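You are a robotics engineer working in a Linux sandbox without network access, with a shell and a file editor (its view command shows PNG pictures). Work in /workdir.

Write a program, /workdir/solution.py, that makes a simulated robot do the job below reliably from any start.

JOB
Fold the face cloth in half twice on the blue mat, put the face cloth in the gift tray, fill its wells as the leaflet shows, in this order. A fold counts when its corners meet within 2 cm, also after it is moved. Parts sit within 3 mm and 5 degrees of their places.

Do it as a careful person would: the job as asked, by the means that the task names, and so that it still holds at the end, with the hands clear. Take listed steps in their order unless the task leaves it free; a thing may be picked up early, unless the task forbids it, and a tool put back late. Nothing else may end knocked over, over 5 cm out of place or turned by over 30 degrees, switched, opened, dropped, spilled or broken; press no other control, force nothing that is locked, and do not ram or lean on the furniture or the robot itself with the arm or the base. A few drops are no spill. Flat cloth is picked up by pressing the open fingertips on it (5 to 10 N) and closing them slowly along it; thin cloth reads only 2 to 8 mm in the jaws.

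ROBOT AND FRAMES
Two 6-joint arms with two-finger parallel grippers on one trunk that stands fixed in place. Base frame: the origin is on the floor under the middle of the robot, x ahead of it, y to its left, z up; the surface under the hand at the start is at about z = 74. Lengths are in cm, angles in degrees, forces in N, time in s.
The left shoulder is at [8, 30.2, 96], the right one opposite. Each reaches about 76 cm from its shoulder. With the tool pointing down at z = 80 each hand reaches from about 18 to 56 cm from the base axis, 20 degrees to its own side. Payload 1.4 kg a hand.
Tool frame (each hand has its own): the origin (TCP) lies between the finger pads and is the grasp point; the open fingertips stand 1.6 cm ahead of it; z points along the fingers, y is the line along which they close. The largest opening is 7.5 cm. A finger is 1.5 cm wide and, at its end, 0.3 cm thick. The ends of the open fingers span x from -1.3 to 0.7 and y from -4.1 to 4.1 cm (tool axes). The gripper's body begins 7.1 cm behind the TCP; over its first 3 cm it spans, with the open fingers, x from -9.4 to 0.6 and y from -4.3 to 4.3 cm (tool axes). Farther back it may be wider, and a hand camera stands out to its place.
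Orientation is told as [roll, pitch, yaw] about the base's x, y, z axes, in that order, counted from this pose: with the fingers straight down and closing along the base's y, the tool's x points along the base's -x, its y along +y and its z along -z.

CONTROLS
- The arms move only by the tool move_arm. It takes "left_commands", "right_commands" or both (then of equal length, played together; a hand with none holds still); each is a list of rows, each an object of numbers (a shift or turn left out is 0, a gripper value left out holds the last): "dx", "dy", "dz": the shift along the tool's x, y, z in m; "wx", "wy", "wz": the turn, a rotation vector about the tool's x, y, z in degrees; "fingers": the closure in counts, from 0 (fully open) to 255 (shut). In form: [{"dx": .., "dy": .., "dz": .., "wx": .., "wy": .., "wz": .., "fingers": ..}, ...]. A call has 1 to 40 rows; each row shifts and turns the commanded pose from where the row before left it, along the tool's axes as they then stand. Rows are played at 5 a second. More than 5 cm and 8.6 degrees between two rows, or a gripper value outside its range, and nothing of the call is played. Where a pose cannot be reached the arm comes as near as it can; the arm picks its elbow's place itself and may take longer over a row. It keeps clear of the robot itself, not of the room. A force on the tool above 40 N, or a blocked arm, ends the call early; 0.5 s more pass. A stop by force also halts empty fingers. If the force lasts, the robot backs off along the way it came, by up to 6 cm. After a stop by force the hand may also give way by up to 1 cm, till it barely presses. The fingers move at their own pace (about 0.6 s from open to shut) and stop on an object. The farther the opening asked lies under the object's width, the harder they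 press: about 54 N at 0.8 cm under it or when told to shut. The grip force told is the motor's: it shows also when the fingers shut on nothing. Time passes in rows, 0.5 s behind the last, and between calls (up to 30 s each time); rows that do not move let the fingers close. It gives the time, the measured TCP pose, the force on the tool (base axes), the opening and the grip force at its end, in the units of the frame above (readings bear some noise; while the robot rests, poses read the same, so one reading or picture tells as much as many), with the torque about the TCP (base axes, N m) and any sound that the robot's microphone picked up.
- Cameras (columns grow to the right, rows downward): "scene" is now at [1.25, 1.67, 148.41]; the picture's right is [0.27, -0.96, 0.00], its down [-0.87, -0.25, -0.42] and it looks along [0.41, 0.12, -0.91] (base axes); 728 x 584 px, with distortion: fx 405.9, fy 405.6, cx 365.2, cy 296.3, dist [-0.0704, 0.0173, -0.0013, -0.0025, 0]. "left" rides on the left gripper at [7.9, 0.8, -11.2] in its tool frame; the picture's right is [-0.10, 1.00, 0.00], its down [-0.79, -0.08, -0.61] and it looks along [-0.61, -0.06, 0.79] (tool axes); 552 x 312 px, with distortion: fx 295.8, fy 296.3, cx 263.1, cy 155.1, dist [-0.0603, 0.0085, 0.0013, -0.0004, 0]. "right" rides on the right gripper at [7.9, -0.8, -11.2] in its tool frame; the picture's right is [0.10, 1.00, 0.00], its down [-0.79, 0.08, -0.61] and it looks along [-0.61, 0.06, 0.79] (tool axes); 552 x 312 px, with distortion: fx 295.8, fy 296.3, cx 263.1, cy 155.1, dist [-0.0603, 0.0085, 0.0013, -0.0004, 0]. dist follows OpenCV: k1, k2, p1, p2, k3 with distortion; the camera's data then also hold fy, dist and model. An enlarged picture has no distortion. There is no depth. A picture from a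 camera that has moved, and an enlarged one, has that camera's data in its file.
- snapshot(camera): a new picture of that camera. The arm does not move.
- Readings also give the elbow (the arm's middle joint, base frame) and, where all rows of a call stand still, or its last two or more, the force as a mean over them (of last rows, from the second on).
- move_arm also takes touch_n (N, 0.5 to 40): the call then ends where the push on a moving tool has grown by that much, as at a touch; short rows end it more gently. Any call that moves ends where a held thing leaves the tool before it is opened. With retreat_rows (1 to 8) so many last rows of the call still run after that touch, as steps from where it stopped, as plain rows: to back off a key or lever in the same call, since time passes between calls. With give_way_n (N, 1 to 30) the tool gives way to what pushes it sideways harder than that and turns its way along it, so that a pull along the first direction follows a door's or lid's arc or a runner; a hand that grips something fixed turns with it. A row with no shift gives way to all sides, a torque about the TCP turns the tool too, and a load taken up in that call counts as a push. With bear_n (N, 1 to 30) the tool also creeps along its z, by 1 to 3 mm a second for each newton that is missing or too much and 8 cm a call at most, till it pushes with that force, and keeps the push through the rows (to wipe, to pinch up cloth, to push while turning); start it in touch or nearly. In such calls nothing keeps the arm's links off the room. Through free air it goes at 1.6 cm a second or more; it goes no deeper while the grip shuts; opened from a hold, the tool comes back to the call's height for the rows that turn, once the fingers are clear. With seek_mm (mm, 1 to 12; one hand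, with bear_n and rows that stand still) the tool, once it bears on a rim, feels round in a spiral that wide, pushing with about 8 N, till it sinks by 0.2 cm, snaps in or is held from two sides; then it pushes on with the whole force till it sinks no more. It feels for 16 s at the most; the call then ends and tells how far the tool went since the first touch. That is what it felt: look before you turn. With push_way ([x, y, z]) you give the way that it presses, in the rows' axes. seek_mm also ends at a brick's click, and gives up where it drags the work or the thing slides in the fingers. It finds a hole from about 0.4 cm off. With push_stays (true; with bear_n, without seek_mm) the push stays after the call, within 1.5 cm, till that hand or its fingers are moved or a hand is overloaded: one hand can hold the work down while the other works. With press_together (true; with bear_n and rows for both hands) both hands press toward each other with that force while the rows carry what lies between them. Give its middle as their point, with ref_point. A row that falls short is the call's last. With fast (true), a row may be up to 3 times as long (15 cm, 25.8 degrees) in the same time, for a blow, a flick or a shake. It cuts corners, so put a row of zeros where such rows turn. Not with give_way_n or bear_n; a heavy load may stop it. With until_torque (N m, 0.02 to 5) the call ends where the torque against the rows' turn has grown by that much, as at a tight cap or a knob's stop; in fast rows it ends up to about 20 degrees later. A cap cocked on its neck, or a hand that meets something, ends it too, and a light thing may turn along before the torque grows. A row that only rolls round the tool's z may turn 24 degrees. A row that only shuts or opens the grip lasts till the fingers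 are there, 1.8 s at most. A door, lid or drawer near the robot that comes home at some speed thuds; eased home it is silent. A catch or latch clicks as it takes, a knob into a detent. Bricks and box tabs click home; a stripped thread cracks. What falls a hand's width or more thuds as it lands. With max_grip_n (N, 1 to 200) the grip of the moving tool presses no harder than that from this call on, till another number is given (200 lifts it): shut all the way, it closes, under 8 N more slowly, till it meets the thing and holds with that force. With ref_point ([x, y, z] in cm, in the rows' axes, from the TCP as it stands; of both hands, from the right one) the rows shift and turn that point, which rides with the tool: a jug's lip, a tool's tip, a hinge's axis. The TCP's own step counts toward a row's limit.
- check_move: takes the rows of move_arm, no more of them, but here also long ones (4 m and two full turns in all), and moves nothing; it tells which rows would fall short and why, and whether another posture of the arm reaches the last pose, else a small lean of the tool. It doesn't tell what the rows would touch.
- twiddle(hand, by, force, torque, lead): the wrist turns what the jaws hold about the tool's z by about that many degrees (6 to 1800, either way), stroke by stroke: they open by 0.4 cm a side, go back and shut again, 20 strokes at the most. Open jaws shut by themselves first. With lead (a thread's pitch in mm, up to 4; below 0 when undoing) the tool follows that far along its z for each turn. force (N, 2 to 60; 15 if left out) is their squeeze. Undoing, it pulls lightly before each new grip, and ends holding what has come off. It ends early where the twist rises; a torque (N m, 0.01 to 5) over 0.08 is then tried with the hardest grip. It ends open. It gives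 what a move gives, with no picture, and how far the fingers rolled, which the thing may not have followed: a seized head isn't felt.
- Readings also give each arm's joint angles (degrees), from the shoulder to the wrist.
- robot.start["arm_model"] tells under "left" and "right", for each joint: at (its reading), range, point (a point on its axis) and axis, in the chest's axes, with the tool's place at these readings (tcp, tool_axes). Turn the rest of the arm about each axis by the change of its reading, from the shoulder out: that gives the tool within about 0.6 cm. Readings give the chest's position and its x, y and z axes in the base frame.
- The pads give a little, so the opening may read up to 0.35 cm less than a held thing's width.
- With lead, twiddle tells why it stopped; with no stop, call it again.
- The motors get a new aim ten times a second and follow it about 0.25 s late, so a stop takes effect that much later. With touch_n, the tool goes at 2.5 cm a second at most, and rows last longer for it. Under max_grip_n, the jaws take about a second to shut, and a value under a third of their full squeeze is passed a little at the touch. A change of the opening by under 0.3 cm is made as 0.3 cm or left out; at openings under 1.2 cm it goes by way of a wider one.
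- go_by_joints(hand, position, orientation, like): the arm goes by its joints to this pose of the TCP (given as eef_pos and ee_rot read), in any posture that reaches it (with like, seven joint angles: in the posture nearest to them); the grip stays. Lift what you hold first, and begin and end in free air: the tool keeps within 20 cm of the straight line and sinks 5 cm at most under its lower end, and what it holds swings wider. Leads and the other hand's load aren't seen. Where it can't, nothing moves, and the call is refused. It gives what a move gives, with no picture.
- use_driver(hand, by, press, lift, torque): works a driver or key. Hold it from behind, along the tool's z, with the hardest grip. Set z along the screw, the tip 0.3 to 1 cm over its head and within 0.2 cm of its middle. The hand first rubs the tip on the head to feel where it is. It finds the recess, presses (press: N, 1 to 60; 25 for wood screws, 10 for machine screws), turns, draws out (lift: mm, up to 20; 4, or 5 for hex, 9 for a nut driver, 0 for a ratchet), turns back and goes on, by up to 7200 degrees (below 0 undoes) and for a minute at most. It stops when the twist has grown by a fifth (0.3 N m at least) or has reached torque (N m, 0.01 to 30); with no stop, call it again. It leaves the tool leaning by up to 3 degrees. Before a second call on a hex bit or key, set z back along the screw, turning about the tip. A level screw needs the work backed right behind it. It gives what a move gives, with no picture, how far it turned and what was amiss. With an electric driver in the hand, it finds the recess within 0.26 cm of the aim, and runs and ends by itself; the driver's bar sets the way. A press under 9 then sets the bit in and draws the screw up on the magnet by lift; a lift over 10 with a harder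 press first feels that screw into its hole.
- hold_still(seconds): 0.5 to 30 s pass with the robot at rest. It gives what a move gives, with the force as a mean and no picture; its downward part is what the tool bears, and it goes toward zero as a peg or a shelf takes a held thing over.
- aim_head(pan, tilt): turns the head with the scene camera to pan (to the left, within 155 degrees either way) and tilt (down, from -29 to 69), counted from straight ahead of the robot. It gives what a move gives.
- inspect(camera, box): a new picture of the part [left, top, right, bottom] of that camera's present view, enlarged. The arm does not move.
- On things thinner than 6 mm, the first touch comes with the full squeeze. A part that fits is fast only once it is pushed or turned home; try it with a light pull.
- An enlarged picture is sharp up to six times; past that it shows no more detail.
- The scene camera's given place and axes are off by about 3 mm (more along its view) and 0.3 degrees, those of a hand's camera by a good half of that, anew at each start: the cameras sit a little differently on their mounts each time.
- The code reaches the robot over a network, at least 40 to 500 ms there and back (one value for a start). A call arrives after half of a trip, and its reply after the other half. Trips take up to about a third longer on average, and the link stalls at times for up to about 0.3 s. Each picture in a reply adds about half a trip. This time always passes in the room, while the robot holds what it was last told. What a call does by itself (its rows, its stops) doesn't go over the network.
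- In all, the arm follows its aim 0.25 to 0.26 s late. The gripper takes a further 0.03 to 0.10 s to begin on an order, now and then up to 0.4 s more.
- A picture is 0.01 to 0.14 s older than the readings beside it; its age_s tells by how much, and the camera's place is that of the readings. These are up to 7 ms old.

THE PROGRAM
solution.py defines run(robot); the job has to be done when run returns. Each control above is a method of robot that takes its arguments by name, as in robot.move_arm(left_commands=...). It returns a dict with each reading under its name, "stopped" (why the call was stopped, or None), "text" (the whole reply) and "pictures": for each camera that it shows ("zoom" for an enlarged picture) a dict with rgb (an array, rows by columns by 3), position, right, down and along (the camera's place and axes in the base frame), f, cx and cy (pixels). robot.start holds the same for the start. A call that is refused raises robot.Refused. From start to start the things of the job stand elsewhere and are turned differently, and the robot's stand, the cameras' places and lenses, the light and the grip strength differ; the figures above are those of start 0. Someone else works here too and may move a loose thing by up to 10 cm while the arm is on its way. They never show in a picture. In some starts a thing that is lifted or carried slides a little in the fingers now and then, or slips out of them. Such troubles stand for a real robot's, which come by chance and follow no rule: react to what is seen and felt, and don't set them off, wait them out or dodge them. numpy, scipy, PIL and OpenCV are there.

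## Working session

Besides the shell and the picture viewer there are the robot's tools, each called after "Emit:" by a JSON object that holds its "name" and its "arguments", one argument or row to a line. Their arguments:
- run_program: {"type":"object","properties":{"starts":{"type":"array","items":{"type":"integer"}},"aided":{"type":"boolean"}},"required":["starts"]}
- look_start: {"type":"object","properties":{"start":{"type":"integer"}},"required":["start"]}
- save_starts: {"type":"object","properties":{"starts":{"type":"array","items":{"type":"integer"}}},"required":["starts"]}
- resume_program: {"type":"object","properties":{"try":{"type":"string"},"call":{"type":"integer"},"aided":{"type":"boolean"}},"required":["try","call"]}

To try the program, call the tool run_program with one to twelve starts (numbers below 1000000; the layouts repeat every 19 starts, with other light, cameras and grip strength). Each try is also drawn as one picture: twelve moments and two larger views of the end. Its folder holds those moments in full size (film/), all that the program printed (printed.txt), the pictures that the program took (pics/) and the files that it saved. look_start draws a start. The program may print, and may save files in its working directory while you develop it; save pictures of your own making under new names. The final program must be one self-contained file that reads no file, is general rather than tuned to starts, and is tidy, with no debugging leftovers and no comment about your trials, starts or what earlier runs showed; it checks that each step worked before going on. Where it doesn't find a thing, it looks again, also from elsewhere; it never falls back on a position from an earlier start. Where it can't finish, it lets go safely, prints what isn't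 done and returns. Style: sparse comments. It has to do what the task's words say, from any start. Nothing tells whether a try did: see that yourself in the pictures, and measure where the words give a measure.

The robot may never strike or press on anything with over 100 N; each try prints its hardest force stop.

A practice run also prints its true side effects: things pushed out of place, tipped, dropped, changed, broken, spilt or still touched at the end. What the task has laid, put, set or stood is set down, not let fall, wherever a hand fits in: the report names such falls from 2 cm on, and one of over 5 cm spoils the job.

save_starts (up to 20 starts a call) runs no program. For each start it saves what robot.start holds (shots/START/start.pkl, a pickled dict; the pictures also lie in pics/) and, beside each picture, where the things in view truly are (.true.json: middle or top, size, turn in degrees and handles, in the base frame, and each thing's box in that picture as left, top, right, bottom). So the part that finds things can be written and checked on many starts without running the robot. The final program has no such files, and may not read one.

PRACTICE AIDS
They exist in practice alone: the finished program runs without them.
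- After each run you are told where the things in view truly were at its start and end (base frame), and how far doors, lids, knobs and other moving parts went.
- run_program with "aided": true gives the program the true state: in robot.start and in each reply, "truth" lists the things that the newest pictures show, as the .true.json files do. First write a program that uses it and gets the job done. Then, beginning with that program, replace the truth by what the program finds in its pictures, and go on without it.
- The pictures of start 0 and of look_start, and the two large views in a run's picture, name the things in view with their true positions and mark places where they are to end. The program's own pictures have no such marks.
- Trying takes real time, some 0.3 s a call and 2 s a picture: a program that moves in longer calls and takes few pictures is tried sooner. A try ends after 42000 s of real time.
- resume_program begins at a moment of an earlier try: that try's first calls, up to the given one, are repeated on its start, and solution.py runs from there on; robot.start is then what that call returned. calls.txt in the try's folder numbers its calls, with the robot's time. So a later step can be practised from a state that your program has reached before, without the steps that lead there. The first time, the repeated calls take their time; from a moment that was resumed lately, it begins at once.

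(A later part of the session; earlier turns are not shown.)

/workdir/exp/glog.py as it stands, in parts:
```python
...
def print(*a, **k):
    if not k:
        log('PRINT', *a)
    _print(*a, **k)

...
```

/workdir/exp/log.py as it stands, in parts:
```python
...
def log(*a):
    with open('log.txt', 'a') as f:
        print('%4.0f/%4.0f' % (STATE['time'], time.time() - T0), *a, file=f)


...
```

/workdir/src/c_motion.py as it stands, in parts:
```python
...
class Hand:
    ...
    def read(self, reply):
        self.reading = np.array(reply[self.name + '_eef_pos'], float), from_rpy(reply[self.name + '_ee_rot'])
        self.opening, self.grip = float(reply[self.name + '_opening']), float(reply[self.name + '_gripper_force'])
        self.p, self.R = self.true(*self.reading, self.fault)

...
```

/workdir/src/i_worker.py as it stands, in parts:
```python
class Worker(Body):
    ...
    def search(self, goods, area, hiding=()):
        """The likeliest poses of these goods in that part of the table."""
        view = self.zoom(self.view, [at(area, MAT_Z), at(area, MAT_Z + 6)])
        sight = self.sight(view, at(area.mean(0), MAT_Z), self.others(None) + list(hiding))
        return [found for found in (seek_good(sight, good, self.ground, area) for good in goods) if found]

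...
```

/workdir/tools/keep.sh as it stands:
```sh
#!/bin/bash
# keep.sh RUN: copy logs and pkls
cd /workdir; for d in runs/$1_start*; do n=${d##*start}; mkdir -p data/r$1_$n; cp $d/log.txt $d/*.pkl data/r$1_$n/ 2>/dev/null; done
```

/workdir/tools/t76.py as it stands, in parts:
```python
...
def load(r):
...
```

Emit:
{"name": "run_program", "arguments": {
  "starts": [228,230,231,232,233,235,237,239,240,243,244,245],
  "aided": true
}}

```text
start 228: the program ran to its end; ended at 245 s after 140 calls; force stops 0; side effects: none; picture: runs/036_start228/film.png
truly, at the start (base frame, cm): face cloth middle [45.6, 27.1, 76.1], its own corners [[46.9, 34.5, 74.4], [40.1, 27.3, 74.3], [44.8, 13.0, 74.3], [54.4, 34.1, 74.4]], 34% lying open; blue mat top [57.2, 22.0, 74.0], turned 90.0 degrees; gift tray top [37.0, -9.7, 74.5], turned 95.0 degrees; gift tray middle [43.5, -9.1, 75.4], turned -85.0 degrees; bath oil bottle middle [40.7, 49.9, 78.7], turned -36.0 degrees; balm tin middle [43.1, 42.6, 75.4], turned 86.0 degrees; bath fizzer middle [44.4, 63.6, 76.5], turned 33.0 degrees; lilac soap middle [51.5, 64.0, 77.2], turned -8.0 degrees; nail brush middle [48.8, 44.1, 76.2], turned -83.0 degrees; goods board middle [40.9, 57.4, 74.4], turned -93.0 degrees
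truly, at the end (base frame, cm): face cloth middle [37.6, -9.7, 75.8], its own corners [[30.6, -15.5, 76.6], [31.2, -15.9, 74.8], [31.3, -16.4, 75.4], [30.1, -15.8, 75.6]], 25% lying open; blue mat top [57.2, 22.0, 74.0], turned 90.0 degrees; gift tray top [37.0, -9.7, 74.5], turned 95.0 degrees; gift tray middle [43.5, -9.1, 75.4], turned -85.0 degrees; bath oil bottle middle [40.7, 49.9, 78.7], turned -36.0 degrees; balm tin middle [43.1, 42.6, 75.4], turned 86.0 degrees; bath fizzer middle [44.4, 63.6, 76.5], turned 33.0 degrees; lilac soap middle [51.5, 64.0, 77.2], turned -8.0 degrees; nail brush middle [48.8, 44.1, 76.2], turned -83.0 degrees

start 230: the program ran to its end; ended at 350 s after 191 calls; force stops 0; side effects: none; picture: runs/036_start230/film.png
truly, at the start (base frame, cm): face cloth middle [37.6, 26.1, 76.2], its own corners [[39.1, 33.0, 74.3], [32.2, 25.8, 74.3], [38.3, 12.5, 74.8], [45.4, 33.9, 74.4]], 33% lying open; blue mat top [52.2, 32.0, 74.0], turned 90.0 degrees; gift tray top [26.8, 0.9, 74.5], turned 96.0 degrees; gift tray middle [33.3, 1.6, 75.4], turned -84.0 degrees; bath oil bottle middle [38.3, 64.3, 78.7], turned 126.0 degrees; balm tin middle [34.3, 51.0, 75.4], turned 40.0 degrees; bath fizzer middle [30.9, 69.9, 76.5], turned 87.0 degrees; lilac soap middle [42.8, 74.5, 77.2], turned -133.0 degrees; nail brush middle [28.9, 59.2, 76.6], turned 22.0 degrees; goods board middle [33.5, 64.6, 74.4], turned -85.0 degrees
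truly, at the end (base frame, cm): face cloth middle [26.4, 0.6, 75.9], its own corners [[20.6, -6.5, 76.6], [20.7, -6.3, 74.8], [20.8, -6.4, 75.3], [20.2, -6.1, 75.9]], 25% lying open; blue mat top [52.2, 32.0, 74.0], turned 90.0 degrees; gift tray top [26.8, 0.9, 74.5], turned 96.0 degrees; gift tray middle [33.3, 1.6, 75.4], turned -84.0 degrees; bath oil bottle middle [38.3, 64.3, 78.7], turned 126.0 degrees; balm tin middle [34.3, 51.0, 75.4], turned 40.0 degrees; bath fizzer middle [30.9, 69.9, 76.5], turned 87.0 degrees; lilac soap middle [42.8, 74.5, 77.2], turned -133.0 degrees; nail brush middle [28.9, 59.2, 76.6], turned 22.0 degrees; teal t-shirt middle [37.2, -69.0, 76.2], its own corners (two of the hem, then the upper outer ends) [[32.1, -71.3, 74.3], [37.6, -68.4, 74.2], [40.4, -75.2, 74.1], [32.8, -57.5, 74.1]], the middle of its top edge [41.7, -65.5, 74.2], 22% lying open

start 231: the program ran to its end; ended at 264 s after 141 calls; force stops 0; side effects: none; picture: runs/036_start231/film.png
truly, at the start (base frame, cm): face cloth middle [38.1, 17.6, 76.2], its own corners [[41.5, 24.7, 74.3], [33.3, 19.3, 74.3], [34.2, 3.9, 74.3], [48.1, 21.7, 74.5]], 33% lying open; blue mat top [52.2, 17.0, 74.0], turned 90.0 degrees; gift tray top [31.8, -14.4, 74.5], turned 75.0 degrees; gift tray middle [38.1, -16.1, 75.4], turned -105.0 degrees; bath oil bottle middle [28.8, 32.2, 77.8], turned -138.0 degrees; balm tin middle [24.8, 39.6, 76.0], turned 166.0 degrees; bath fizzer middle [33.1, 61.0, 76.1], turned 176.0 degrees; lilac soap middle [45.6, 55.7, 77.2], turned -45.0 degrees; nail brush middle [37.7, 32.6, 75.7], turned -44.0 degrees; goods board middle [33.0, 50.0, 74.4], turned -90.0 degrees; gift set leaflet middle [73.3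, 13.3, 87.3], turned -78.0 degrees
truly, at the end (base frame, cm): face cloth middle [31.4, -14.6, 75.7], its own corners [[23.7, -18.4, 76.8], [23.4, -19.0, 74.8], [23.2, -19.3, 75.3], [23.4, -19.7, 76.1]], 26% lying open; blue mat top [52.2, 17.0, 74.0], turned 90.0 degrees; gift tray top [31.8, -14.4, 74.5], turned 75.0 degrees; gift tray middle [38.1, -16.1, 75.4], turned -105.0 degrees; bath oil bottle middle [28.8, 32.2, 77.8], turned -138.0 degrees; balm tin middle [24.8, 39.6, 76.0], turned 166.0 degrees; bath fizzer middle [33.1, 61.0, 76.1], turned 176.0 degrees; lilac soap middle [45.6, 55.7, 77.2], turned -45.0 degrees; nail brush middle [37.7, 32.6, 75.7], turned -44.0 degrees

start 232: the program ran to its end; ended at 418 s after 207 calls; force stops 0; side effects: none; picture: runs/036_start232/film.png
truly, at the start (base frame, cm): face cloth middle [38.9, 7.5, 76.0], its own corners [[41.4, 14.5, 74.3], [33.5, 8.8, 74.3], [36.0, -6.7, 74.3], [49.2, 13.2, 74.4]], 35% lying open; blue mat top [52.2, 12.0, 74.0], turned 90.0 degrees; gift tray top [28.5, -19.0, 74.5], turned 98.0 degrees; gift tray middle [35.0, -18.1, 75.4], turned -82.0 degrees; bath oil bottle middle [27.9, 30.5, 77.8], turned 175.0 degrees; balm tin middle [36.3, 29.6, 75.4], turned -171.0 degrees; bath fizzer middle [40.6, 51.4, 76.5], turned -91.0 degrees; lilac soap middle [27.6, 53.6, 77.2], turned -163.0 degrees; nail brush middle [34.5, 36.7, 76.6], turned 157.0 degrees; goods board middle [35.8, 45.2, 74.4], turned -90.0 degrees
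truly, at the end (base frame, cm): face cloth middle [27.3, -18.7, 75.7], its own corners [[21.1, -24.7, 76.7], [20.5, -24.7, 75.0], [21.0, -25.3, 75.3], [20.7, -26.2, 75.9]], 26% lying open; blue mat top [52.2, 12.0, 74.0], turned 90.0 degrees; gift tray top [28.5, -19.0, 74.5], turned 98.0 degrees; gift tray middle [35.0, -18.1, 75.4], turned -82.0 degrees; bath oil bottle middle [27.9, 30.5, 77.8], turned 175.0 degrees; balm tin middle [36.3, 29.6, 75.4], turned -171.0 degrees; bath fizzer middle [40.6, 51.4, 76.5], turned -91.0 degrees; lilac soap middle [27.6, 53.6, 77.2], turned -163.0 degrees; nail brush middle [34.5, 36.7, 76.6], turned 157.0 degrees
Trying again, as the left fingers did not catch the cloth well.
Trying again, as the left fingers did not catch the cloth well.

start 233: the program ran to its end; ended at 301 s after 162 calls; force stops 0; side effects: none; picture: runs/036_start233/film.png
truly, at the start (base frame, cm): face cloth middle [34.0, 16.0, 76.2], its own corners [[36.6, 23.2, 74.4], [28.7, 16.7, 74.3], [31.8, 3.0, 76.2], [44.2, 21.4, 74.4]], 34% lying open; blue mat top [52.2, 22.0, 74.0], turned 90.0 degrees; gift tray top [32.3, -7.3, 74.5], turned 86.0 degrees; gift tray middle [38.8, -7.8, 75.4], turned -94.0 degrees; bath oil bottle middle [24.4, 37.4, 77.8], turned -69.0 degrees; balm tin middle [37.2, 38.7, 75.4], turned -76.0 degrees; bath fizzer middle [20.2, 68.6, 76.1], turned -158.0 degrees; lilac soap middle [41.8, 60.8, 77.2], turned -74.0 degrees; nail brush middle [43.9, 47.4, 76.6], turned 7.0 degrees; goods board middle [33.8, 57.7, 74.4], turned -98.0 degrees
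truly, at the end (base frame, cm): face cloth middle [31.3, -7.4, 76.0], its own corners [[25.8, -13.5, 77.0], [25.7, -13.9, 74.8], [23.7, -13.4, 75.4], [24.8, -13.0, 75.9]], 25% lying open; blue mat top [52.2, 22.0, 74.0], turned 90.0 degrees; gift tray top [32.3, -7.3, 74.5], turned 86.0 degrees; gift tray middle [38.8, -7.8, 75.4], turned -94.0 degrees; bath oil bottle middle [24.4, 37.4, 77.8], turned -69.0 degrees; balm tin middle [37.2, 38.7, 75.4], turned -76.0 degrees; bath fizzer middle [20.2, 68.6, 76.1], turned -158.0 degrees; lilac soap middle [41.8, 60.8, 77.2], turned -74.0 degrees; nail brush middle [43.9, 47.4, 76.6], turned 7.0 degrees; teal t-shirt middle [37.2, -79.0, 76.2], its own corners (two of the hem, then the upper outer ends) [[32.1, -81.3, 74.3], [37.6, -78.4, 74.2], [40.4, -85.2, 74.1], [32.8, -67.5, 74.1]], the middle of its top edge [41.7, -75.5, 74.2], 22% lying open

start 235: the program ran to its end; ended at 256 s after 141 calls; force stops 0; side effects: none; picture: runs/036_start235/film.png
truly, at the start (base frame, cm): face cloth middle [35.1, 10.2, 76.2], its own corners [[35.1, 17.6, 74.3], [30.1, 9.0, 74.3], [39.6, -3.3, 74.3], [41.7, 18.8, 74.4]], 33% lying open; blue mat top [52.2, 17.0, 74.0], turned 90.0 degrees; gift tray top [29.7, -16.2, 74.5], turned 91.0 degrees; gift tray middle [36.2, -16.1, 75.4], turned -89.0 degrees; bath oil bottle middle [37.0, 46.6, 78.7], turned 50.0 degrees; balm tin middle [39.7, 32.8, 75.4], turned -127.0 degrees; bath fizzer middle [46.6, 59.9, 76.1], turned 124.0 degrees; lilac soap middle [38.8, 58.1, 77.2], turned -35.0 degrees; nail brush middle [29.2, 39.3, 76.4], turned 116.0 degrees; goods board middle [35.3, 49.9, 74.4], turned -94.0 degrees
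truly, at the end (base frame, cm): face cloth middle [29.1, -16.3, 75.8], its own corners [[22.9, -21.7, 76.8], [23.0, -23.3, 74.9], [22.5, -22.8, 75.3], [22.4, -22.9, 75.9]], 25% lying open; blue mat top [52.2, 17.0, 74.0], turned 90.0 degrees; gift tray top [29.7, -16.2, 74.5], turned 91.0 degrees; gift tray middle [36.2, -16.1, 75.4], turned -89.0 degrees; bath oil bottle middle [37.0, 46.6, 78.7], turned 50.0 degrees; balm tin middle [39.7, 32.8, 75.4], turned -127.0 degrees; bath fizzer middle [46.6, 59.9, 76.1], turned 124.0 degrees; lilac soap middle [38.8, 58.1, 77.2], turned -35.0 degrees; nail brush middle [29.2, 39.3, 76.4], turned 116.0 degrees

start 237: the program ran to its end; ended at 279 s after 142 calls; force stops 0; side effects: none; picture: runs/036_start237/film.png
truly, at the start (base frame, cm): face cloth middle [39.0, 22.8, 76.0], its own corners [[40.0, 30.3, 74.4], [33.3, 22.9, 74.3], [39.5, 8.5, 74.3], [47.5, 30.5, 74.4]], 35% lying open; blue mat top [52.2, 27.0, 74.0], turned 90.0 degrees; gift tray top [29.3, -0.3, 74.5], turned 70.0 degrees; gift tray middle [35.4, -2.5, 75.4], turned -110.0 degrees; bath oil bottle middle [41.9, 60.7, 78.7], turned 41.0 degrees; balm tin middle [44.7, 43.9, 75.4], turned -49.0 degrees; bath fizzer middle [18.2, 61.1, 76.1], turned 58.0 degrees; lilac soap middle [29.8, 70.7, 77.0], turned 80.0 degrees; nail brush middle [31.8, 53.6, 76.6], turned 55.0 degrees; goods board middle [33.0, 60.0, 74.4], turned -90.0 degrees
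truly, at the end (base frame, cm): face cloth middle [29.3, 0.2, 75.9], its own corners [[20.7, -1.4, 76.6], [20.6, -0.5, 74.8], [20.2, -0.6, 75.3], [19.9, -2.5, 75.8]], 27% lying open; blue mat top [52.2, 27.0, 74.0], turned 90.0 degrees; gift tray top [29.3, -0.3, 74.5], turned 70.0 degrees; gift tray middle [35.4, -2.5, 75.4], turned -110.0 degrees; bath oil bottle middle [41.9, 60.7, 78.7], turned 41.0 degrees; balm tin middle [44.7, 43.9, 75.4], turned -49.0 degrees; bath fizzer middle [18.2, 61.1, 76.1], turned 58.0 degrees; lilac soap middle [29.8, 70.7, 77.0], turned 80.0 degrees; nail brush middle [31.8, 53.6, 76.6], turned 55.0 degrees; teal t-shirt middle [37.2, -74.0, 76.2], its own corners (two of the hem, then the upper outer ends) [[32.1, -76.3, 74.3], [37.6, -73.4, 74.2], [40.4, -80.2, 74.1], [32.8, -62.5, 74.1]], the middle of its top edge [41.7, -70.5, 74.2], 22% lying open

start 239: the program ran to its end; ended at 290 s after 187 calls; force stops 0; side effects: none; picture: runs/036_start239/film.png
truly, at the start (base frame, cm): face cloth middle [38.2, 19.2, 76.2], its own corners [[37.5, 26.8, 74.3], [33.0, 17.9, 74.3], [42.8, 5.6, 74.3], [44.3, 28.1, 74.5]], 33% lying open; blue mat top [52.2, 17.0, 74.0], turned 90.0 degrees; gift tray top [26.0, -17.1, 74.5], turned 87.0 degrees; gift tray middle [32.5, -17.3, 75.4], turned -93.0 degrees; bath oil bottle middle [44.3, 44.1, 78.7], turned -103.0 degrees; balm tin middle [29.5, 42.0, 76.3], turned 19.0 degrees; bath fizzer middle [22.0, 57.6, 76.5], turned 40.0 degrees; lilac soap middle [44.4, 57.4, 77.2], turned 151.0 degrees; nail brush middle [44.8, 32.7, 75.7], turned 145.0 degrees; goods board middle [32.7, 49.1, 74.4], turned -88.0 degrees
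truly, at the end (base frame, cm): face cloth middle [25.7, -16.5, 75.7], its own corners [[18.5, -21.9, 76.3], [19.2, -22.3, 74.8], [19.8, -23.0, 75.2], [18.9, -24.0, 75.6]], 27% lying open; blue mat top [52.2, 17.0, 74.0], turned 90.0 degrees; gift tray top [26.0, -17.1, 74.5], turned 87.0 degrees; gift tray middle [32.5, -17.3, 75.4], turned -93.0 degrees; bath oil bottle middle [44.3, 44.1, 78.7], turned -103.0 degrees; balm tin middle [29.5, 42.0, 76.3], turned 19.0 degrees; bath fizzer middle [22.0, 57.6, 76.5], turned 40.0 degrees; lilac soap middle [44.4, 57.4, 77.2], turned 151.0 degrees; nail brush middle [44.8, 32.7, 75.7], turned 145.0 degrees
Trying again, as the left fingers did not catch the cloth well.
Trying again, as the left fingers did not catch the cloth well.

start 240: the program ran to its end; ended at 338 s after 182 calls; force stops 0; side effects: none; picture: runs/036_start240/film.png
truly, at the start (base frame, cm): face cloth middle [40.4, 30.4, 76.3], its own corners [[40.1, 38.1, 74.3], [35.7, 29.2, 74.3], [44.3, 16.9, 74.3], [46.4, 39.0, 74.5]], 31% lying open; blue mat top [62.2, 32.0, 74.0], turned 90.0 degrees; gift tray top [36.2, 0.3, 74.5], turned 95.0 degrees; gift tray middle [42.7, 0.8, 75.4], turned -85.0 degrees; bath oil bottle middle [53.3, 60.9, 78.7], turned 32.0 degrees; balm tin middle [53.8, 47.2, 75.4], turned -156.0 degrees; bath fizzer middle [31.9, 69.5, 76.1], turned -31.0 degrees; lilac soap middle [45.7, 70.8, 77.2], turned 24.0 degrees; nail brush middle [40.9, 48.1, 75.7], turned -12.0 degrees; goods board middle [47.0, 66.5, 74.4], turned -83.0 degrees
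truly, at the end (base frame, cm): face cloth middle [36.1, 1.0, 75.8], its own corners [[28.2, -3.6, 76.3], [28.8, -3.3, 74.8], [29.4, -4.5, 75.0], [28.0, -5.0, 75.1]], 27% lying open; blue mat top [62.2, 32.0, 74.0], turned 90.0 degrees; gift tray top [36.2, 0.3, 74.5], turned 95.0 degrees; gift tray middle [42.7, 0.8, 75.4], turned -85.0 degrees; bath oil bottle middle [53.3, 60.9, 78.7], turned 32.0 degrees; balm tin middle [53.8, 47.2, 75.4], turned -156.0 degrees; bath fizzer middle [31.9, 69.5, 76.1], turned -31.0 degrees; lilac soap middle [45.7, 70.8, 77.2], turned 24.0 degrees; nail brush middle [46.3, 51.0, 75.7], turned -11.0 degrees; teal t-shirt middle [47.2, -69.0, 76.2], its own corners (two of the hem, then the upper outer ends) [[42.1, -71.3, 74.3], [47.6, -68.4, 74.2], [50.4, -75.2, 74.1], [42.8, -57.5, 74.1]], the middle of its top edge [51.7, -65.5, 74.2], 22% lying open

start 243: the program ran to its end; ended at 305 s after 161 calls; force stops 0; side effects: none; picture: runs/036_start243/film.png
truly, at the start (base frame, cm): face cloth middle [32.1, 27.2, 76.2], its own corners [[36.8, 32.5, 74.6], [27.0, 29.7, 74.3], [26.6, 14.2, 74.3], [42.4, 30.4, 74.4]], 33% lying open; blue mat top [52.2, 27.0, 74.0], turned 90.0 degrees; gift tray top [30.3, -6.2, 74.5], turned 88.0 degrees; gift tray middle [36.8, -6.4, 75.4], turned -92.0 degrees; bath oil bottle middle [43.2, 43.3, 77.8], turned 32.0 degrees; balm tin middle [24.0, 53.2, 76.3], turned -88.0 degrees; bath fizzer middle [26.1, 66.4, 76.5], turned 53.0 degrees; lilac soap middle [45.6, 62.4, 77.2], turned 78.0 degrees; nail brush middle [38.9, 51.6, 76.6], turned -37.0 degrees; goods board middle [32.9, 58.5, 74.4], turned -88.0 degrees
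truly, at the end (base frame, cm): face cloth middle [29.2, -6.0, 75.8], its own corners [[22.5, -11.2, 76.6], [22.1, -11.8, 74.8], [21.8, -11.9, 75.3], [22.1, -12.3, 76.0]], 26% lying open; blue mat top [52.2, 27.0, 74.0], turned 90.0 degrees; gift tray top [30.3, -6.2, 74.5], turned 88.0 degrees; gift tray middle [36.8, -6.4, 75.4], turned -92.0 degrees; bath oil bottle middle [43.2, 43.3, 77.8], turned 32.0 degrees; balm tin middle [24.0, 53.2, 76.3], turned -88.0 degrees; bath fizzer middle [26.1, 66.4, 76.5], turned 53.0 degrees; lilac soap middle [45.6, 62.4, 77.2], turned 78.0 degrees; nail brush middle [38.9, 51.6, 76.6], turned -37.0 degrees; teal t-shirt middle [37.2, -74.0, 76.2], its own corners (two of the hem, then the upper outer ends) [[32.1, -76.3, 74.3], [37.6, -73.4, 74.2], [40.4, -80.2, 74.1], [32.8, -62.5, 74.1]], the middle of its top edge [41.7, -70.5, 74.2], 22% lying open

start 244: the program ran to its end; ended at 293 s after 162 calls; force stops 0; side effects: none; picture: runs/036_start244/film.png
truly, at the start (base frame, cm): face cloth middle [34.6, 18.7, 76.3], its own corners [[35.7, 26.1, 74.6], [29.8, 18.2, 74.3], [36.5, 4.6, 74.3], [41.9, 26.3, 74.4]], 31% lying open; blue mat top [52.2, 17.0, 74.0], turned 90.0 degrees; gift tray top [26.8, -15.3, 74.5], turned 94.0 degrees; gift tray middle [33.3, -14.8, 75.4], turned -86.0 degrees; bath oil bottle middle [36.0, 32.5, 77.8], turned -102.0 degrees; balm tin middle [28.3, 32.9, 75.4], turned -1.0 degrees; bath fizzer middle [18.6, 51.9, 76.5], turned 138.0 degrees; lilac soap middle [26.0, 55.2, 77.2], turned 159.0 degrees; nail brush middle [43.2, 37.1, 76.3], turned -54.0 degrees; goods board middle [31.5, 48.8, 74.4], turned -90.0 degrees
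truly, at the end (base frame, cm): face cloth middle [26.2, -15.3, 75.8], its own corners [[20.1, -21.1, 76.9], [20.4, -22.4, 74.8], [19.5, -22.1, 75.3], [20.1, -22.8, 76.2]], 27% lying open; blue mat top [52.2, 17.0, 74.0], turned 90.0 degrees; gift tray top [26.8, -15.3, 74.5], turned 94.0 degrees; gift tray middle [33.3, -14.8, 75.4], turned -86.0 degrees; bath oil bottle middle [36.0, 32.5, 77.8], turned -102.0 degrees; balm tin middle [28.3, 32.9, 75.4], turned -1.0 degrees; bath fizzer middle [18.6, 51.9, 76.5], turned 138.0 degrees; lilac soap middle [26.0, 55.2, 77.2], turned 159.0 degrees; nail brush middle [43.2, 37.1, 76.3], turned -54.0 degrees
Trying again, as the left fingers did not catch the cloth well.

start 245: the program ran to its end; ended at 254 s after 141 calls; force stops 0; side effects: none; picture: runs/036_start245/film.png
truly, at the start (base frame, cm): face cloth middle [36.9, 30.5, 76.2], its own corners [[37.7, 38.3, 74.3], [31.8, 30.2, 74.3], [37.8, 16.3, 74.3], [45.7, 37.4, 74.4]], 33% lying open; blue mat top [52.2, 27.0, 74.0], turned 90.0 degrees; gift tray top [26.8, -3.8, 74.5], turned 77.0 degrees; gift tray middle [33.2, -5.3, 75.4], turned -103.0 degrees; bath oil bottle middle [28.2, 43.5, 77.8], turned -31.0 degrees; balm tin middle [37.8, 44.8, 75.4], turned -28.0 degrees; bath fizzer middle [25.2, 70.7, 76.1], turned -118.0 degrees; lilac soap middle [35.9, 64.0, 77.2], turned -123.0 degrees; nail brush middle [33.9, 54.8, 76.6], turned 46.0 degrees; goods board middle [33.0, 60.0, 74.4], turned -90.0 degrees
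truly, at the end (base frame, cm): face cloth middle [26.6, -2.0, 75.7], its own corners [[19.7, 3.9, 74.8], [19.9, 3.6, 76.7], [20.3, 4.9, 75.7], [20.1, 4.9, 75.1]], 26% lying open; blue mat top [52.2, 27.0, 74.0], turned 90.0 degrees; gift tray top [26.8, -3.8, 74.5], turned 77.0 degrees; gift tray middle [33.2, -5.3, 75.4], turned -103.0 degrees; bath oil bottle middle [28.2, 43.5, 77.8], turned -31.0 degrees; balm tin middle [37.8, 44.8, 75.4], turned -28.0 degrees; bath fizzer middle [25.2, 70.7, 76.1], turned -118.0 degrees; lilac soap middle [35.9, 64.0, 77.2], turned -123.0 degrees; nail brush middle [33.9, 54.8, 76.6], turned 46.0 degrees; teal t-shirt middle [37.2, -74.0, 76.2], its own corners (two of the hem, then the upper outer ends) [[32.1, -76.3, 74.3], [37.6, -73.4, 74.2], [40.4, -80.2, 74.1], [32.8, -62.5, 74.1]], the middle of its top edge [41.7, -70.5, 74.2], 22% lying open
```

```bash
cd /workdir; tools/keep.sh 036; python3 tools/t76.py 036; python3 tools/t78.py 036; python3 tools/t83.py 036
```

```text
036_228 one [ 0.95  0.95 -0.71  1.74] mat [ 0.4  0.9 -0.4  0.5  0.3  0.3] 1.0 d [-0.4 -0.4 -0.7 -0.7 -0.9 -0.7] 1.3
036_230 one [ 0.52  1.1  -0.78  2.2 ] mat [0.3 1.1 0.1 0.2 0.5 0.8] 1.1 d [-0.2 -1.  -0.5 -0.5 -0.6 -0.6] 0.7
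036_231 one [ 0.33  1.07 -0.33  1.45] mat [-0.1  0.9  0.6  1.6  0.8  0.4] 1.7 d [-0.  -0.6 -0.4 -1.  -0.6 -1.1] 1.3
036_232 one [ 0.36  0.34 -0.63  1.14] mat [-0.   0.4 -0.4  1.8 -0.1  0.5] 1.8 d [ 0.5  0.3  0.4 -0.3  0.6 -0.4] 1.6
036_233 one [-1.9 -0.  -0.9  2.3] mat [-2.2 -0.  -0.9 -0.6  0.  -0.4] 2.2 d [ 0.2 -0.3 -0.1 -0.2  0.1 -0. ] 2.1
036_235 one [-0.3   0.2  -0.39  1.1 ] mat [-0.5  0.2 -0.6  0.4 -0.3 -0.7] 1.1 d [-0.  -0.7 -0.  -0.8  0.2 -0.9] 1.6
036_237 one [-0.01  0.7  -0.42  1.09] mat [-0.5  0.8 -0.3  2.3 -0.2  1.1] 2.3 d [ 0.2 -0.6  0.4 -0.2  0.6 -0.3] 2.1
036_239 one [ 0.61  0.8  -0.09  0.7 ] mat [ 0.3  0.6  0.   2.2 -0.3  0.2] 2.2 d [ 0.3  0.1 -0.2 -0.5 -0.4 -0.6] 2.1
036_240 one [ 1.16  1.71 -0.15  1.69] mat [ 1.   1.7 -0.4  2.2 -0.1  1.2] 2.2 d [-0.4 -0.5 -0.5 -0.5 -0.5 -0.9] 1.9
036_243 one [ 0.1   0.6  -0.21  1.4 ] mat [-0.3  0.7 -0.3  1.  -0.   0.1] 1.0 d [ 0.  -0.6  0.3 -0.5  0.4 -0.7] 1.2
036_244 one [-1.1  -0.02 -0.11  0.8 ] mat [-1.6 -0.  -0.8  0.5 -0.9 -1. ] 1.6 d [ 0.7 -0.3  0.5 -0.1  0.7 -0.3] 1.7
036_245 one [0.78 0.82 0.07 1.4 ] mat [0.5 0.9 0.6 1.  0.6 0.1] 1.2 d [-0.3  0.2 -0.2  0.1 -0.3 -0.4] 1.4
mat [-0.23  0.68 -0.24  1.09  0.02  0.22] [0.86 0.47 0.45 0.89 0.43 0.64]
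d [ 0.04 -0.36 -0.1  -0.42 -0.07 -0.57] [0.33 0.35 0.39 0.29 0.54 0.3 ]
now (np.float64(0.45433866448697674), np.float64(0.4166666666666667), np.float64(1.8124238313201075))
static lead, moving lead, aside, end shift, end run [ 0.05  0.11  0.2   0.05 -0.07] (np.float64(0.4138397744059409), np.float64(0.3541666666666667), np.float64(1.7275300851840405))
036_228  1 l lean   0 n 1 sight  0.75 depth 3.8 flap 4.2 drag -0.2 o0.67 onto  0.24 hand -2.9 z4.5 held  1.1 -2.8 open  2.1  1.5 land 2.5 2.3 err -0.0 sum 1.1 t77.0
036_230  1 l lean   0 n 1 sight  0.14 depth 4.9 flap 5.9 drag -0.1 o0.63 onto  0.55 hand -1.7 z4.6 held  0.3 -2.5 open  0.9  1.2 land 0.8 1.4 err -0.1 sum 0.5 t77.3
036_231  1 l lean  15 n 1 sight  0.47 depth 4.1 flap 4.8 drag -0.1 o0.70 onto  0.44 hand -2.4 z4.5 held  0.7 -1.0 open  2.1  1.1 land 3.0 1.8 err  0.6 sum 2.1 t77.0
036_232  1 l lean   0 n 3 sight  0.82 depth 3.9 flap 4.6 drag  0.0 o0.79 onto  0.19 hand -3.1 z4.5 held -1.6 -2.2 open  3.3  2.3 land 4.5 3.2 err  0.9 sum 1.7 t77.3
036_233  1 l lean   0 n 1 sight  0.37 depth 4.4 flap 4.8 drag -0.2 o0.66 onto  0.22 hand -2.2 z4.6 held  0.3 -2.2 open  1.5  1.0 land 1.6 1.8 err -0.5 sum -0.2 t77.5
036_235  1 l lean   0 n 1 sight  0.71 depth 3.4 flap 3.8 drag -0.1 o0.59 onto -0.10 hand -3.2 z4.6 held  2.2 -2.5 open  3.0  1.9 land 3.5 2.4 err -0.2 sum 1.3 t77.0
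036_237  1 l lean   0 n 1 sight  0.96 depth 3.3 flap 3.9 drag -0.1 o0.70 onto  0.41 hand -2.9 z4.5 held  2.2 -2.2 open  3.1  1.3 land 4.5 3.3 err  1.3 sum 2.0 t77.0
036_239  1 l lean   0 n 3 sight  0.63 depth 4.0 flap 5.4 drag  0.0 o0.76 onto  0.10 hand -3.0 z4.6 held -1.5 -1.9 open  3.5  2.1 land 4.6 2.6 err  0.9 sum 2.6 t77.3
036_240  1 l lean   0 n 1 sight  1.39 depth 3.5 flap 4.2 drag -0.2 o0.61 onto  0.01 hand -3.4 z4.5 held  2.9 -0.4 open  3.6  1.2 land 3.9 2.9 err  0.9 sum 2.7 t77.4
036_243  1 l lean   0 n 1 sight  0.77 depth 3.7 flap 3.9 drag  0.0 o0.75 onto  0.31 hand -3.0 z4.6 held  1.2 -2.8 open  2.8  1.9 land 3.4 2.5 err  0.2 sum 1.6 t77.0
036_244  1 l lean   0 n 2 sight  0.69 depth 4.5 flap 5.6 drag  0.0 o0.78 onto  0.02 hand -2.4 z4.6 held -2.6 -3.6 open  1.9  0.8 land 2.9 1.4 err -0.2 sum 1.5 t77.7
036_245 -1 l lean   0 n 1 sight -0.23 depth 4.0 flap 4.8 drag -0.3 o0.68 onto  0.33 hand -2.9 z4.6 held  2.1 -3.0 open  2.7  1.5 land 3.0 2.1 err  0.1 sum 1.8 t77.9
036_228    5 r hand [-1.1 -3.5  3.7] before [-2.6 -5.7] after [-7.6 -7.  -6.9 -8.1] [-5.1 -5.5 -6.  -5.3]  t78.0
036_230    6 l hand [-1.2 -2.7  3.9] before [-1.8 -5.5] after [-7.4 -7.3 -7.2 -7.8] [-6.2 -6.  -6.1 -5.7]  t78.3
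036_231  -15 r hand [-1.2 -3.7  3.8] before [-2.7 -5.8] after [-7.8 -8.  -8.1 -7.8] [-5.7 -6.4 -6.7 -7. ]  t77.4
036_232    8 r hand [-0.7 -3.2  3.8] before [-1.5 -5.5] after [-8.  -8.6 -8.2 -8.6] [-4.8 -4.7 -5.4 -6.3]  t77.6
036_233   -4 l hand [-1.3 -3.2  3.9] before [-2.3 -6.1] after [-6.6 -6.7 -8.7 -7.7] [-6.1 -6.5 -6.2 -5.7]  t78.5
036_235   -0 r hand [-0.7 -3.1  3.8] before [-2.4 -5.4] after [-7.  -6.9 -7.4 -7.5] [-5.8 -7.4 -6.9 -7. ]  t78.2
036_237  -20 l hand [-0.9 -2.9  3.9] before [-0.7 -5.3] after [-7.2 -7.6 -8.  -7.6] [-4.1 -3.3 -3.6 -5.4]  t78.2
036_239   -3 r hand [-0.9 -3.4  3.9] before [-2.  -5.6] after [-7.9 -7.2 -6.5 -7.4] [-5.2 -5.5 -6.2 -7.2]  t77.5
036_240    5 l hand [-0.8 -2.4  3.8] before [-1.4 -5.8] after [-8.4 -7.7 -7.2 -8.7] [-3.7 -3.4 -4.7 -5.1]  t77.5
036_243   -2 l hand [-0.9 -2.5  3.9] before [-2.6 -5.7] after [-8.3 -8.7 -9.  -8.7] [-5.2 -5.8 -5.9 -6.3]  t78.1
036_244    4 r hand [-1.1 -3.8  3.9] before [-1.3 -5.1] after [-7.1 -6.9 -7.7 -7.2] [-4.7 -6.1 -5.7 -6.4]  t77.9
036_245  -13 l hand [-1.2  3.4  3.7] before [-2.   7.1] after [-8.5 -8.2 -8.1 -8.3] [6.  5.7 7.1 7.1]  t77.8
```

```bash
cd /workdir && cat > tools/t89.py <<'E'
"""first fold: sideways places of corners and hands"""
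import sys,re,glob,pickle,numpy as np
np.set_printoptions(precision=1,suppress=True,linewidth=220,floatmode='fixed',sign=' ')
C=lambda l:np.array(eval(re.search(r'\[\[[-\d.,\[\]]+\]\]',l)[0]))
def H(l): 
    d={k:np.array(v.split(),float) for k,v in re.findall(r' ([lr])\[([-\d. ]+)\] e',l)};return np.array([d['r'],d['l']])
def get(r):
    L=open(r+'/log.txt').read().split('\n');st={}
    with open(r+'/state.pkl','rb') as f:
        while True:
            try: st.update(pickle.load(f))
            except EOFError: break
    _,ahead,side=list(st.values())[0];e=[k for k,l in enumerate(L) if '== fold_once' in l][0];L=L[:e+1]
    k=[n for n,l in enumerate(L) if '> laid_corners' in l][-1];lay=L[k-1]
    seen=np.array([[float(x) for x in p.split()] for p in re.findall(r'\[([-\d. ]+)\]',L[k+1])])
    j=[n for n,l in enumerate(L) if '> corner_leads' in l][-1];back=L[j-1];leads=L[j+1][25:]
    a=np.radians(ahead);M=np.array([[np.cos(a),-np.sin(a)],[np.sin(a),np.cos(a)]])
    c=C(L[e]);u=c[:,:2]@M;order=np.lexsort((c[:,2],u[:,1]>u[:,1].mean()))[[0,2,1,3]]
    X=lambda l:C(l)[order][:,:2]@M
    two=[l for l in L[j:] if ' r[' in l and ' l[' in l and '[[' in l]
    plan=re.search(r'np.float64\(([-\d.]+)\), (\[.*\])',[l for l in L if '< plan_spread' in l][-1])
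    return dict(side=side,turn=ahead-float(plan[1]),leans=plan[2],lay=X(lay),hl=H(lay)[:,:2]@M,seen=seen@M,back=X(back),hb=H(back)[:,:2]@M,end=X(L[e]),leads=leads,two=[(H(l)[:,:2]@M,X(l),C(l)[order][:,2]-74) for l in two],n=sum('> corner_leads' in l for l in L))
if __name__=='__main__':
  for r in sorted(sum((glob.glob('/workdir/data/r%s_*'%n) for n in sys.argv[1:]),[])):
    d=get(r);s=np.array([-1,1])
    print(r[-7:],'%2d %5.1f'%(d['side'],d['turn']),'lay bot',s*(d['lay'][:2]-d['hl'])[:,1],'top',s*(d['lay'][2:]-d['hl'])[:,1],'seen',s*(d['seen']-d['lay'][:2])[:,1],'back',s*(d['back'][2:]-d['hb'])[:,1],'end',s*(d['end'][2:]-d['hb'])[:,1],
      'hands',s*(d['hb']-d['end'][:2])[:,1],'res',s*(d['end'][2:]-d['end'][:2])[:,1],'a',(d['end'][2:]-d['end'][:2])[:,0],d['n'],d['leads'])
E
python3 tools/t89.py 035 036
```

```text
035_209  1  -0.0 lay bot [-0.1  2.6] top [ 0.7  1.5] seen [ 0.2 -0.1] back [ 1.1  1.1] end [ 1.2  1.4] hands [ 0.2 -2.7] res [ 1.4 -1.3] a [ 0.8 -0.1] 2 [ 0.2 -0. ]
035_210  1  -3.8 lay bot [-0.1  3.2] top [ 0.4  1.9] seen [ 0.6 -0.5] back [ 0.7  1.7] end [ 0.8  2.2] hands [ 0.1 -3.1] res [ 0.9 -0.9] a [ 0.8 -0.4] 2 [0.3 0.1]
035_211  1  -3.7 lay bot [ 0.8  2.0] top [ 0.7  1.6] seen [ 0.1  0.0] back [ 1.0  1.3] end [ 1.0  1.5] hands [ 0.1 -2.7] res [ 1.0 -1.2] a [ 0.7 -0.1] 2 [0.2 0.4]
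035_213  1  -1.0 lay bot [ 0.2  2.8] top [ 0.4  1.4] seen [ 0.5 -0.5] back [ 0.6  1.3] end [ 0.6  2.1] hands [-0.1 -3.0] res [ 0.5 -0.9] a [ 0.4 -0.1] 1 [0.2 0.3]
035_215  1   0.1 lay bot [-0.8  3.4] top [-0.1  1.9] seen [ 1.0 -0.8] back [ 0.4  1.9] end [ 0.3  2.5] hands [ 0.4 -3.1] res [ 0.7 -0.6] a [-0.0 -0.2] 2 [0.2 0.2]
035_217  1  -1.6 lay bot [ 0.2  2.6] top [ 0.8  1.7] seen [ 0.4 -0.4] back [ 0.9  1.8] end [ 0.8  2.1] hands [ 0.0 -2.9] res [ 0.9 -0.7] a [ 0.7 -0.4] 2 [0.1 0.2]
035_219  1  -4.7 lay bot [ 1.6  1.6] top [ 2.0  0.7] seen [-0.9  1.0] back [ 2.4  0.6] end [ 2.3  0.6] hands [-1.3 -1.6] res [ 0.9 -1.0] a [ 0.8  0.1] 2 [0.  0.4]
035_220  1  -0.5 lay bot [ 0.6  2.1] top [ 1.8  0.1] seen [-0.6  0.6] back [ 1.9  0.2] end [ 1.8  1.0] hands [-1.2 -1.5] res [ 0.6 -0.5] a [ 0.3 -0.1] 2 [0.1 0.2]
035_222  1  -4.2 lay bot [ 1.2  1.6] top [ 1.2  1.2] seen [-0.2  0.2] back [ 1.4  1.2] end [ 1.0  1.6] hands [-0.8 -2.4] res [ 0.2 -0.8] a [ 0.3 -0.1] 2 [-0.3  0.4]
035_223  1  -3.2 lay bot [-0.3  2.8] top [ 1.0  1.5] seen [ 0.4 -0.1] back [ 1.5  1.2] end [ 1.4  1.2] hands [-0.2 -2.5] res [ 1.2 -1.3] a [ 0.7 -0.4] 2 [0.2 0. ]
035_225  1   1.7 lay bot [-0.0  2.6] top [ 1.1  0.8] seen [-0.2  0.4] back [ 1.2  1.1] end [ 1.3  1.5] hands [-0.7 -2.1] res [ 0.6 -0.6] a [-0.3 -0.1] 2 [0.1 0.3]
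035_227  1  -1.6 lay bot [ 0.6  2.4] top [ 1.0  1.3] seen [-0.2 -0.0] back [ 1.1  0.9] end [ 1.3  1.8] hands [-0.6 -2.2] res [ 0.7 -0.4] a [ 0.3 -0.1] 2 [0.3 0.3]
036_228  1  -3.0 lay bot [ 0.6  2.4] top [ 0.9  1.3] seen [ 0.1  0.0] back [ 1.4  1.2] end [ 1.3  1.5] hands [-0.4 -3.3] res [ 1.0 -1.7] a [ 1.0 -0.7] 3 [ 0.4 -0. ]
036_230  1  -2.3 lay bot [ 0.4  2.2] top [ 0.2  1.5] seen [ 0.5 -0.2] back [ 0.9  1.4] end [ 0.5  1.8] hands [ 0.6 -4.0] res [ 1.1 -2.2] a [ 0.5 -0.8] 3 [-0.3  0.3]
036_231  1  -0.6 lay bot [-0.2  2.8] top [ 0.8  1.4] seen [ 0.3 -0.2] back [ 1.3  1.4] end [ 1.3  1.8] hands [-0.2 -3.3] res [ 1.1 -1.4] a [ 0.3 -0.3] 2 [ 0.5 -0.1]
036_232  1   0.3 lay bot [-0.1  3.1] top [ 0.9  1.0] seen [-0.0 -0.2] back [ 1.2  1.3] end [ 1.0  2.0] hands [-0.7 -3.1] res [ 0.3 -1.1] a [ 0.4 -0.6] 3 [ 0.1 -0.2]
036_233  1   0.1 lay bot [ 0.4  2.3] top [ 0.9  1.3] seen [ 0.3 -0.3] back [ 1.3  1.3] end [ 0.4  1.4] hands [-0.4 -3.7] res [-0.0 -2.3] a [-1.9 -0.9] 3 [-0.8 -0.3]
036_235  1  -0.5 lay bot [ 1.1  2.1] top [ 1.3  0.8] seen [-0.2  0.2] back [ 1.4  1.0] end [ 1.6  1.5] hands [-1.4 -2.6] res [ 0.2 -1.1] a [-0.3 -0.4] 2 [0.2 0.3]
036_237  1   0.8 lay bot [ 0.5  2.4] top [ 1.2  0.9] seen [-0.3  0.2] back [ 1.3  0.9] end [ 1.4  1.6] hands [-0.7 -2.7] res [ 0.7 -1.1] a [-0.0 -0.4] 2 [-0.  0.]
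036_239  1  -0.4 lay bot [ 0.2  2.4] top [ 1.0  1.2] seen [ 0.1 -0.2] back [ 1.5  1.5] end [ 1.4  2.2] hands [-0.6 -2.9] res [ 0.8 -0.7] a [ 0.6 -0.1] 2 [0.3 0.3]
036_240  1  -1.1 lay bot [ 1.0  2.1] top [ 1.4  0.8] seen [-0.2 -0.0] back [ 1.9  0.6] end [ 1.8  1.4] hands [-0.1 -3.1] res [ 1.7 -1.7] a [ 1.2 -0.1] 2 [-0.3  0.3]
036_243  1   0.4 lay bot [ 0.9  2.2] top [ 1.2  1.3] seen [ 0.1 -0.1] back [ 1.5  1.4] end [ 1.6  1.6] hands [-1.0 -3.0] res [ 0.6 -1.4] a [ 0.1 -0.2] 2 [0.4 0.2]
036_244  1   1.0 lay bot [-1.2  4.0] top [ 0.1  1.8] seen [ 0.6 -0.6] back [ 0.5  2.0] end [ 0.2  2.9] hands [-0.2 -3.7] res [-0.0 -0.8] a [-1.1 -0.1] 3 [0.4 0.1]
036_245 -1  -1.4 lay bot [-0.0  2.6] top [ 0.6  1.0] seen [ 0.1  0.0] back [ 1.1  1.1] end [ 1.1  1.9] hands [-2.5 -1.1] res [-1.4  0.8] a [ 0.1  0.8] 2 [0.2 0.3]
```

```bash
cd /workdir && for r in 035_227 036_232 036_239 036_244 036_237 036_243; do python3 tools/t67.py data/r$r | grep -B1 -A1 "^10r\|^#" | grep -v "^--" | cut -c1-130 | head -12; done
```

```text
# data/r035_227 side 1 [1 2 3 0]
 1r l (-50.7 -45.2 25.0) o4.95 1(0.0 0.0 0.3) 2(0.3 0.7 2.1) 3(-0.1 -26.9 1.5) 0(-0.0 -27.4 0.3) t76.1
 7r l (4.5 -26.2 1.5) o4.92 1(0.0 0.0 0.3) 2(0.3 0.7 2.1) 3(-0.0 -26.9 1.6) 0(-0.0 -27.4 0.3) t76.1
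10r l (4.5 -24.1 1.7) o1.08 1(0.1 -0.0 0.3) 2(0.2 0.6 2.1) 3(1.1 -25.8 3.2) 0(1.0 -26.7 1.0) t77.2
 1r l (4.4 -24.1 2.6) o1.01 1(0.1 -0.0 0.3) 2(0.2 0.6 2.1) 3(0.7 -25.4 3.8) 0(0.7 -26.4 1.6) t77.8
 7r l (4.5 -25.7 1.5) o4.92 1(0.1 -0.0 0.3) 2(0.2 0.6 2.1) 3(-0.1 -26.7 1.3) 0(-0.1 -27.0 0.3) t76.1
10r l (4.3 -23.8 1.7) o0.71 1(0.1 -0.0 0.3) 2(0.2 0.6 2.1) 3(1.7 -26.1 2.7) 0(0.7 -26.9 0.3) t76.7
 1r l (4.3 -23.7 2.5) o0.67 1(0.1 -0.0 0.3) 2(0.2 0.6 2.1) 3(1.6 -25.8 3.4) 0(1.0 -26.6 0.4) t77.4
# data/r036_232 side 1 [1 2 3 0]
 1r l (-29.7 -66.8 25.0) o5.21 1(0.0 0.0 0.7) 2(0.4 0.3 1.9) 3(0.1 -26.3 2.1) 0(0.7 -27.5 0.3) t76.1
 7r l (4.4 -26.3 1.3) o5.18 1(0.0 0.0 0.7) 2(0.4 0.3 1.9) 3(0.2 -26.3 2.2) 0(0.7 -27.5 0.3) t76.2
10r l (4.4 -24.0 1.5) o1.08 1(0.0 0.0 0.7) 2(0.4 0.3 1.9) 3(1.3 -24.9 4.1) 0(2.3 -26.4 1.6) t78.1
 1r l (4.4 -23.9 2.7) o0.98 1(0.0 0.0 0.7) 2(0.4 0.3 1.9) 3(0.6 -24.3 4.8) 0(1.9 -26.1 2.6) t78.8
 7r l (4.5 -25.9 1.3) o5.23 1(0.0 0.0 0.7) 2(0.4 0.3 1.9) 3(0.0 -26.5 1.7) 0(1.0 -27.3 0.3) t75.9
10r l (4.3 -23.7 1.5) o1.06 1(0.0 0.0 0.7) 2(0.4 0.3 1.9) 3(1.1 -25.3 3.5) 0(2.2 -26.1 1.0) t77.5
 1r l (4.3 -23.6 2.6) o0.98 1(0.0 0.0 0.7) 2(0.4 0.3 1.9) 3(0.8 -25.3 4.0) 0(2.1 -25.9 1.8) t78.0
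 7r l (4.6 -25.9 1.3) o5.23 1(0.0 0.0 0.7) 2(0.4 0.3 1.9) 3(0.1 -26.6 1.3) 0(1.1 -27.4 0.3) t75.9
10r l (4.4 -23.5 1.5) o0.82 1(0.0 0.0 0.7) 2(0.4 0.3 1.9) 3(1.4 -26.1 1.9) 0(2.8 -26.2 0.4) t76.7
 1r l (4.6 -23.3 2.6) o0.79 1(0.0 0.0 0.7) 2(0.4 0.3 1.9) 3(1.5 -26.0 2.6) 0(2.3 -25.4 1.0) t77.6
# data/r036_239 side 1 [1 2 3 0]
 1r l (-34.6 -61.3 24.9) o5.20 1(0.0 0.0 0.4) 2(0.6 0.8 1.8) 3(0.8 -26.7 1.5) 0(0.9 -27.4 0.3) t75.8
 7r l (5.8 -25.9 1.6) o5.18 1(0.0 0.0 0.4) 2(0.6 0.8 1.8) 3(0.9 -26.7 1.5) 0(0.9 -27.4 0.3) t75.8
10r l (5.7 -23.6 1.8) o0.64 1(-0.0 -0.2 0.4) 2(0.6 0.5 1.7) 3(3.8 -19.9 3.7) 0(2.8 -21.5 3.1) t77.7
 1r l (5.8 -23.3 3.0) o0.42 1(-0.0 -0.3 0.4) 2(0.6 0.4 1.7) 3(1.2 -23.7 5.2) 0(1.5 -24.3 3.8) t79.2
 7r l (5.3 -25.4 1.6) o5.22 1(-0.0 -0.3 0.4) 2(0.6 0.4 1.7) 3(0.7 -26.9 1.4) 0(0.7 -27.0 0.8) t75.8
10r l (5.3 -23.0 1.8) o0.90 1(-0.0 -0.3 0.4) 2(0.6 0.4 1.8) 3(1.8 -25.4 2.6) 0(2.0 -25.6 2.0) t77.0
 1r l (5.4 -22.9 2.9) o0.82 1(-0.0 -0.3 0.4) 2(0.6 0.4 1.8) 3(1.5 -25.2 3.1) 0(1.8 -25.8 2.3) t77.8
 7r l (5.3 -25.4 1.6) o5.16 1(-0.0 -0.3 0.4) 2(0.6 0.4 1.8) 3(0.7 -26.7 1.1) 0(0.6 -27.0 0.3) t75.8
10r l (5.6 -23.0 1.8) o0.76 1(-0.0 -0.3 0.4) 2(0.6 0.4 1.7) 3(2.2 -25.6 2.6) 0(2.3 -25.6 1.9) t77.0
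 1r l (5.4 -22.9 2.9) o0.76 1(-0.0 -0.3 0.4) 2(0.6 0.4 1.7) 3(1.8 -25.4 3.4) 0(2.0 -25.5 2.8) t77.9
# data/r036_244 side 1 [1 2 3 0]
 1r l (-38.6 -59.2 24.9) o5.15 1(0.0 0.0 0.3) 2(-1.1 -0.0 2.1) 3(-0.0 -26.7 1.5) 0(0.1 -27.5 0.3) t76.1
 7r l (4.1 -25.5 1.7) o5.15 1(0.0 0.0 0.3) 2(-1.1 -0.0 2.1) 3(0.1 -26.7 1.5) 0(0.1 -27.5 0.3) t76.1
10r l (4.1 -23.3 1.9) o1.07 1(0.0 0.0 0.3) 2(-1.1 -0.0 2.1) 3(1.3 -25.1 4.2) 0(1.9 -26.6 1.6) t78.2
 1r l (4.0 -23.2 3.0) o0.96 1(0.0 0.0 0.3) 2(-1.1 -0.0 2.1) 3(0.9 -24.5 4.9) 0(1.5 -26.5 2.5) t78.9
 7r l (4.3 -25.0 1.7) o5.17 1(0.0 0.0 0.3) 2(-1.1 -0.0 2.1) 3(0.3 -26.6 1.2) 0(0.5 -27.1 0.3) t76.1
10r l (3.9 -22.5 2.0) o0.81 1(0.0 0.0 0.3) 2(-1.1 -0.0 2.1) 3(1.1 -25.6 2.7) 0(1.4 -26.0 1.3) t76.9
 1r l (4.2 -22.5 3.0) o0.78 1(0.0 0.0 0.3) 2(-1.1 -0.0 2.1) 3(1.4 -25.6 3.2) 0(1.6 -25.9 2.1) t77.8
# data/r036_237 side 1 [1 2 3 0]
 1r l (-43.1 -48.5 25.0) o5.21 1(0.0 0.0 0.3) 2(-0.0 0.7 2.1) 3(0.2 -26.3 1.5) 0(0.6 -27.4 0.3) t76.1
 7r l (3.8 -26.5 1.2) o5.21 1(0.0 0.0 0.3) 2(-0.0 0.7 2.1) 3(0.3 -26.3 1.5) 0(0.6 -27.4 0.3) t76.1
10r l (3.7 -24.3 1.4) o0.80 1(0.0 -0.1 0.3) 2(-0.0 0.5 2.1) 3(1.1 -25.3 3.6) 0(2.1 -26.6 1.1) t77.6
 1r l (3.6 -24.2 2.5) o0.70 1(0.0 -0.2 0.3) 2(-0.0 0.5 2.1) 3(0.9 -24.9 4.5) 0(1.9 -26.3 1.6) t78.5
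# data/r036_243 side 1 [1 2 3 0]
 1r l (-35.4 -52.2 25.2) o5.16 1(0.0 0.0 0.4) 2(0.1 0.6 1.8) 3(-0.2 -26.1 1.6) 0(-0.0 -27.5 0.3) t75.9
 7r l (4.7 -26.2 2.0) o5.16 1(0.0 0.0 0.4) 2(0.1 0.6 1.8) 3(-0.1 -26.1 1.6) 0(-0.0 -27.5 0.3) t75.9
10r l (4.6 -24.1 2.2) o0.86 1(0.1 0.0 0.4) 2(0.1 0.6 1.8) 3(0.8 -25.1 3.3) 0(1.6 -26.5 1.1) t77.3
 1r l (4.7 -23.8 3.3) o0.75 1(0.1 0.0 0.4) 2(0.1 0.6 1.8) 3(0.5 -24.5 4.3) 0(1.6 -26.2 1.5) t78.3
```

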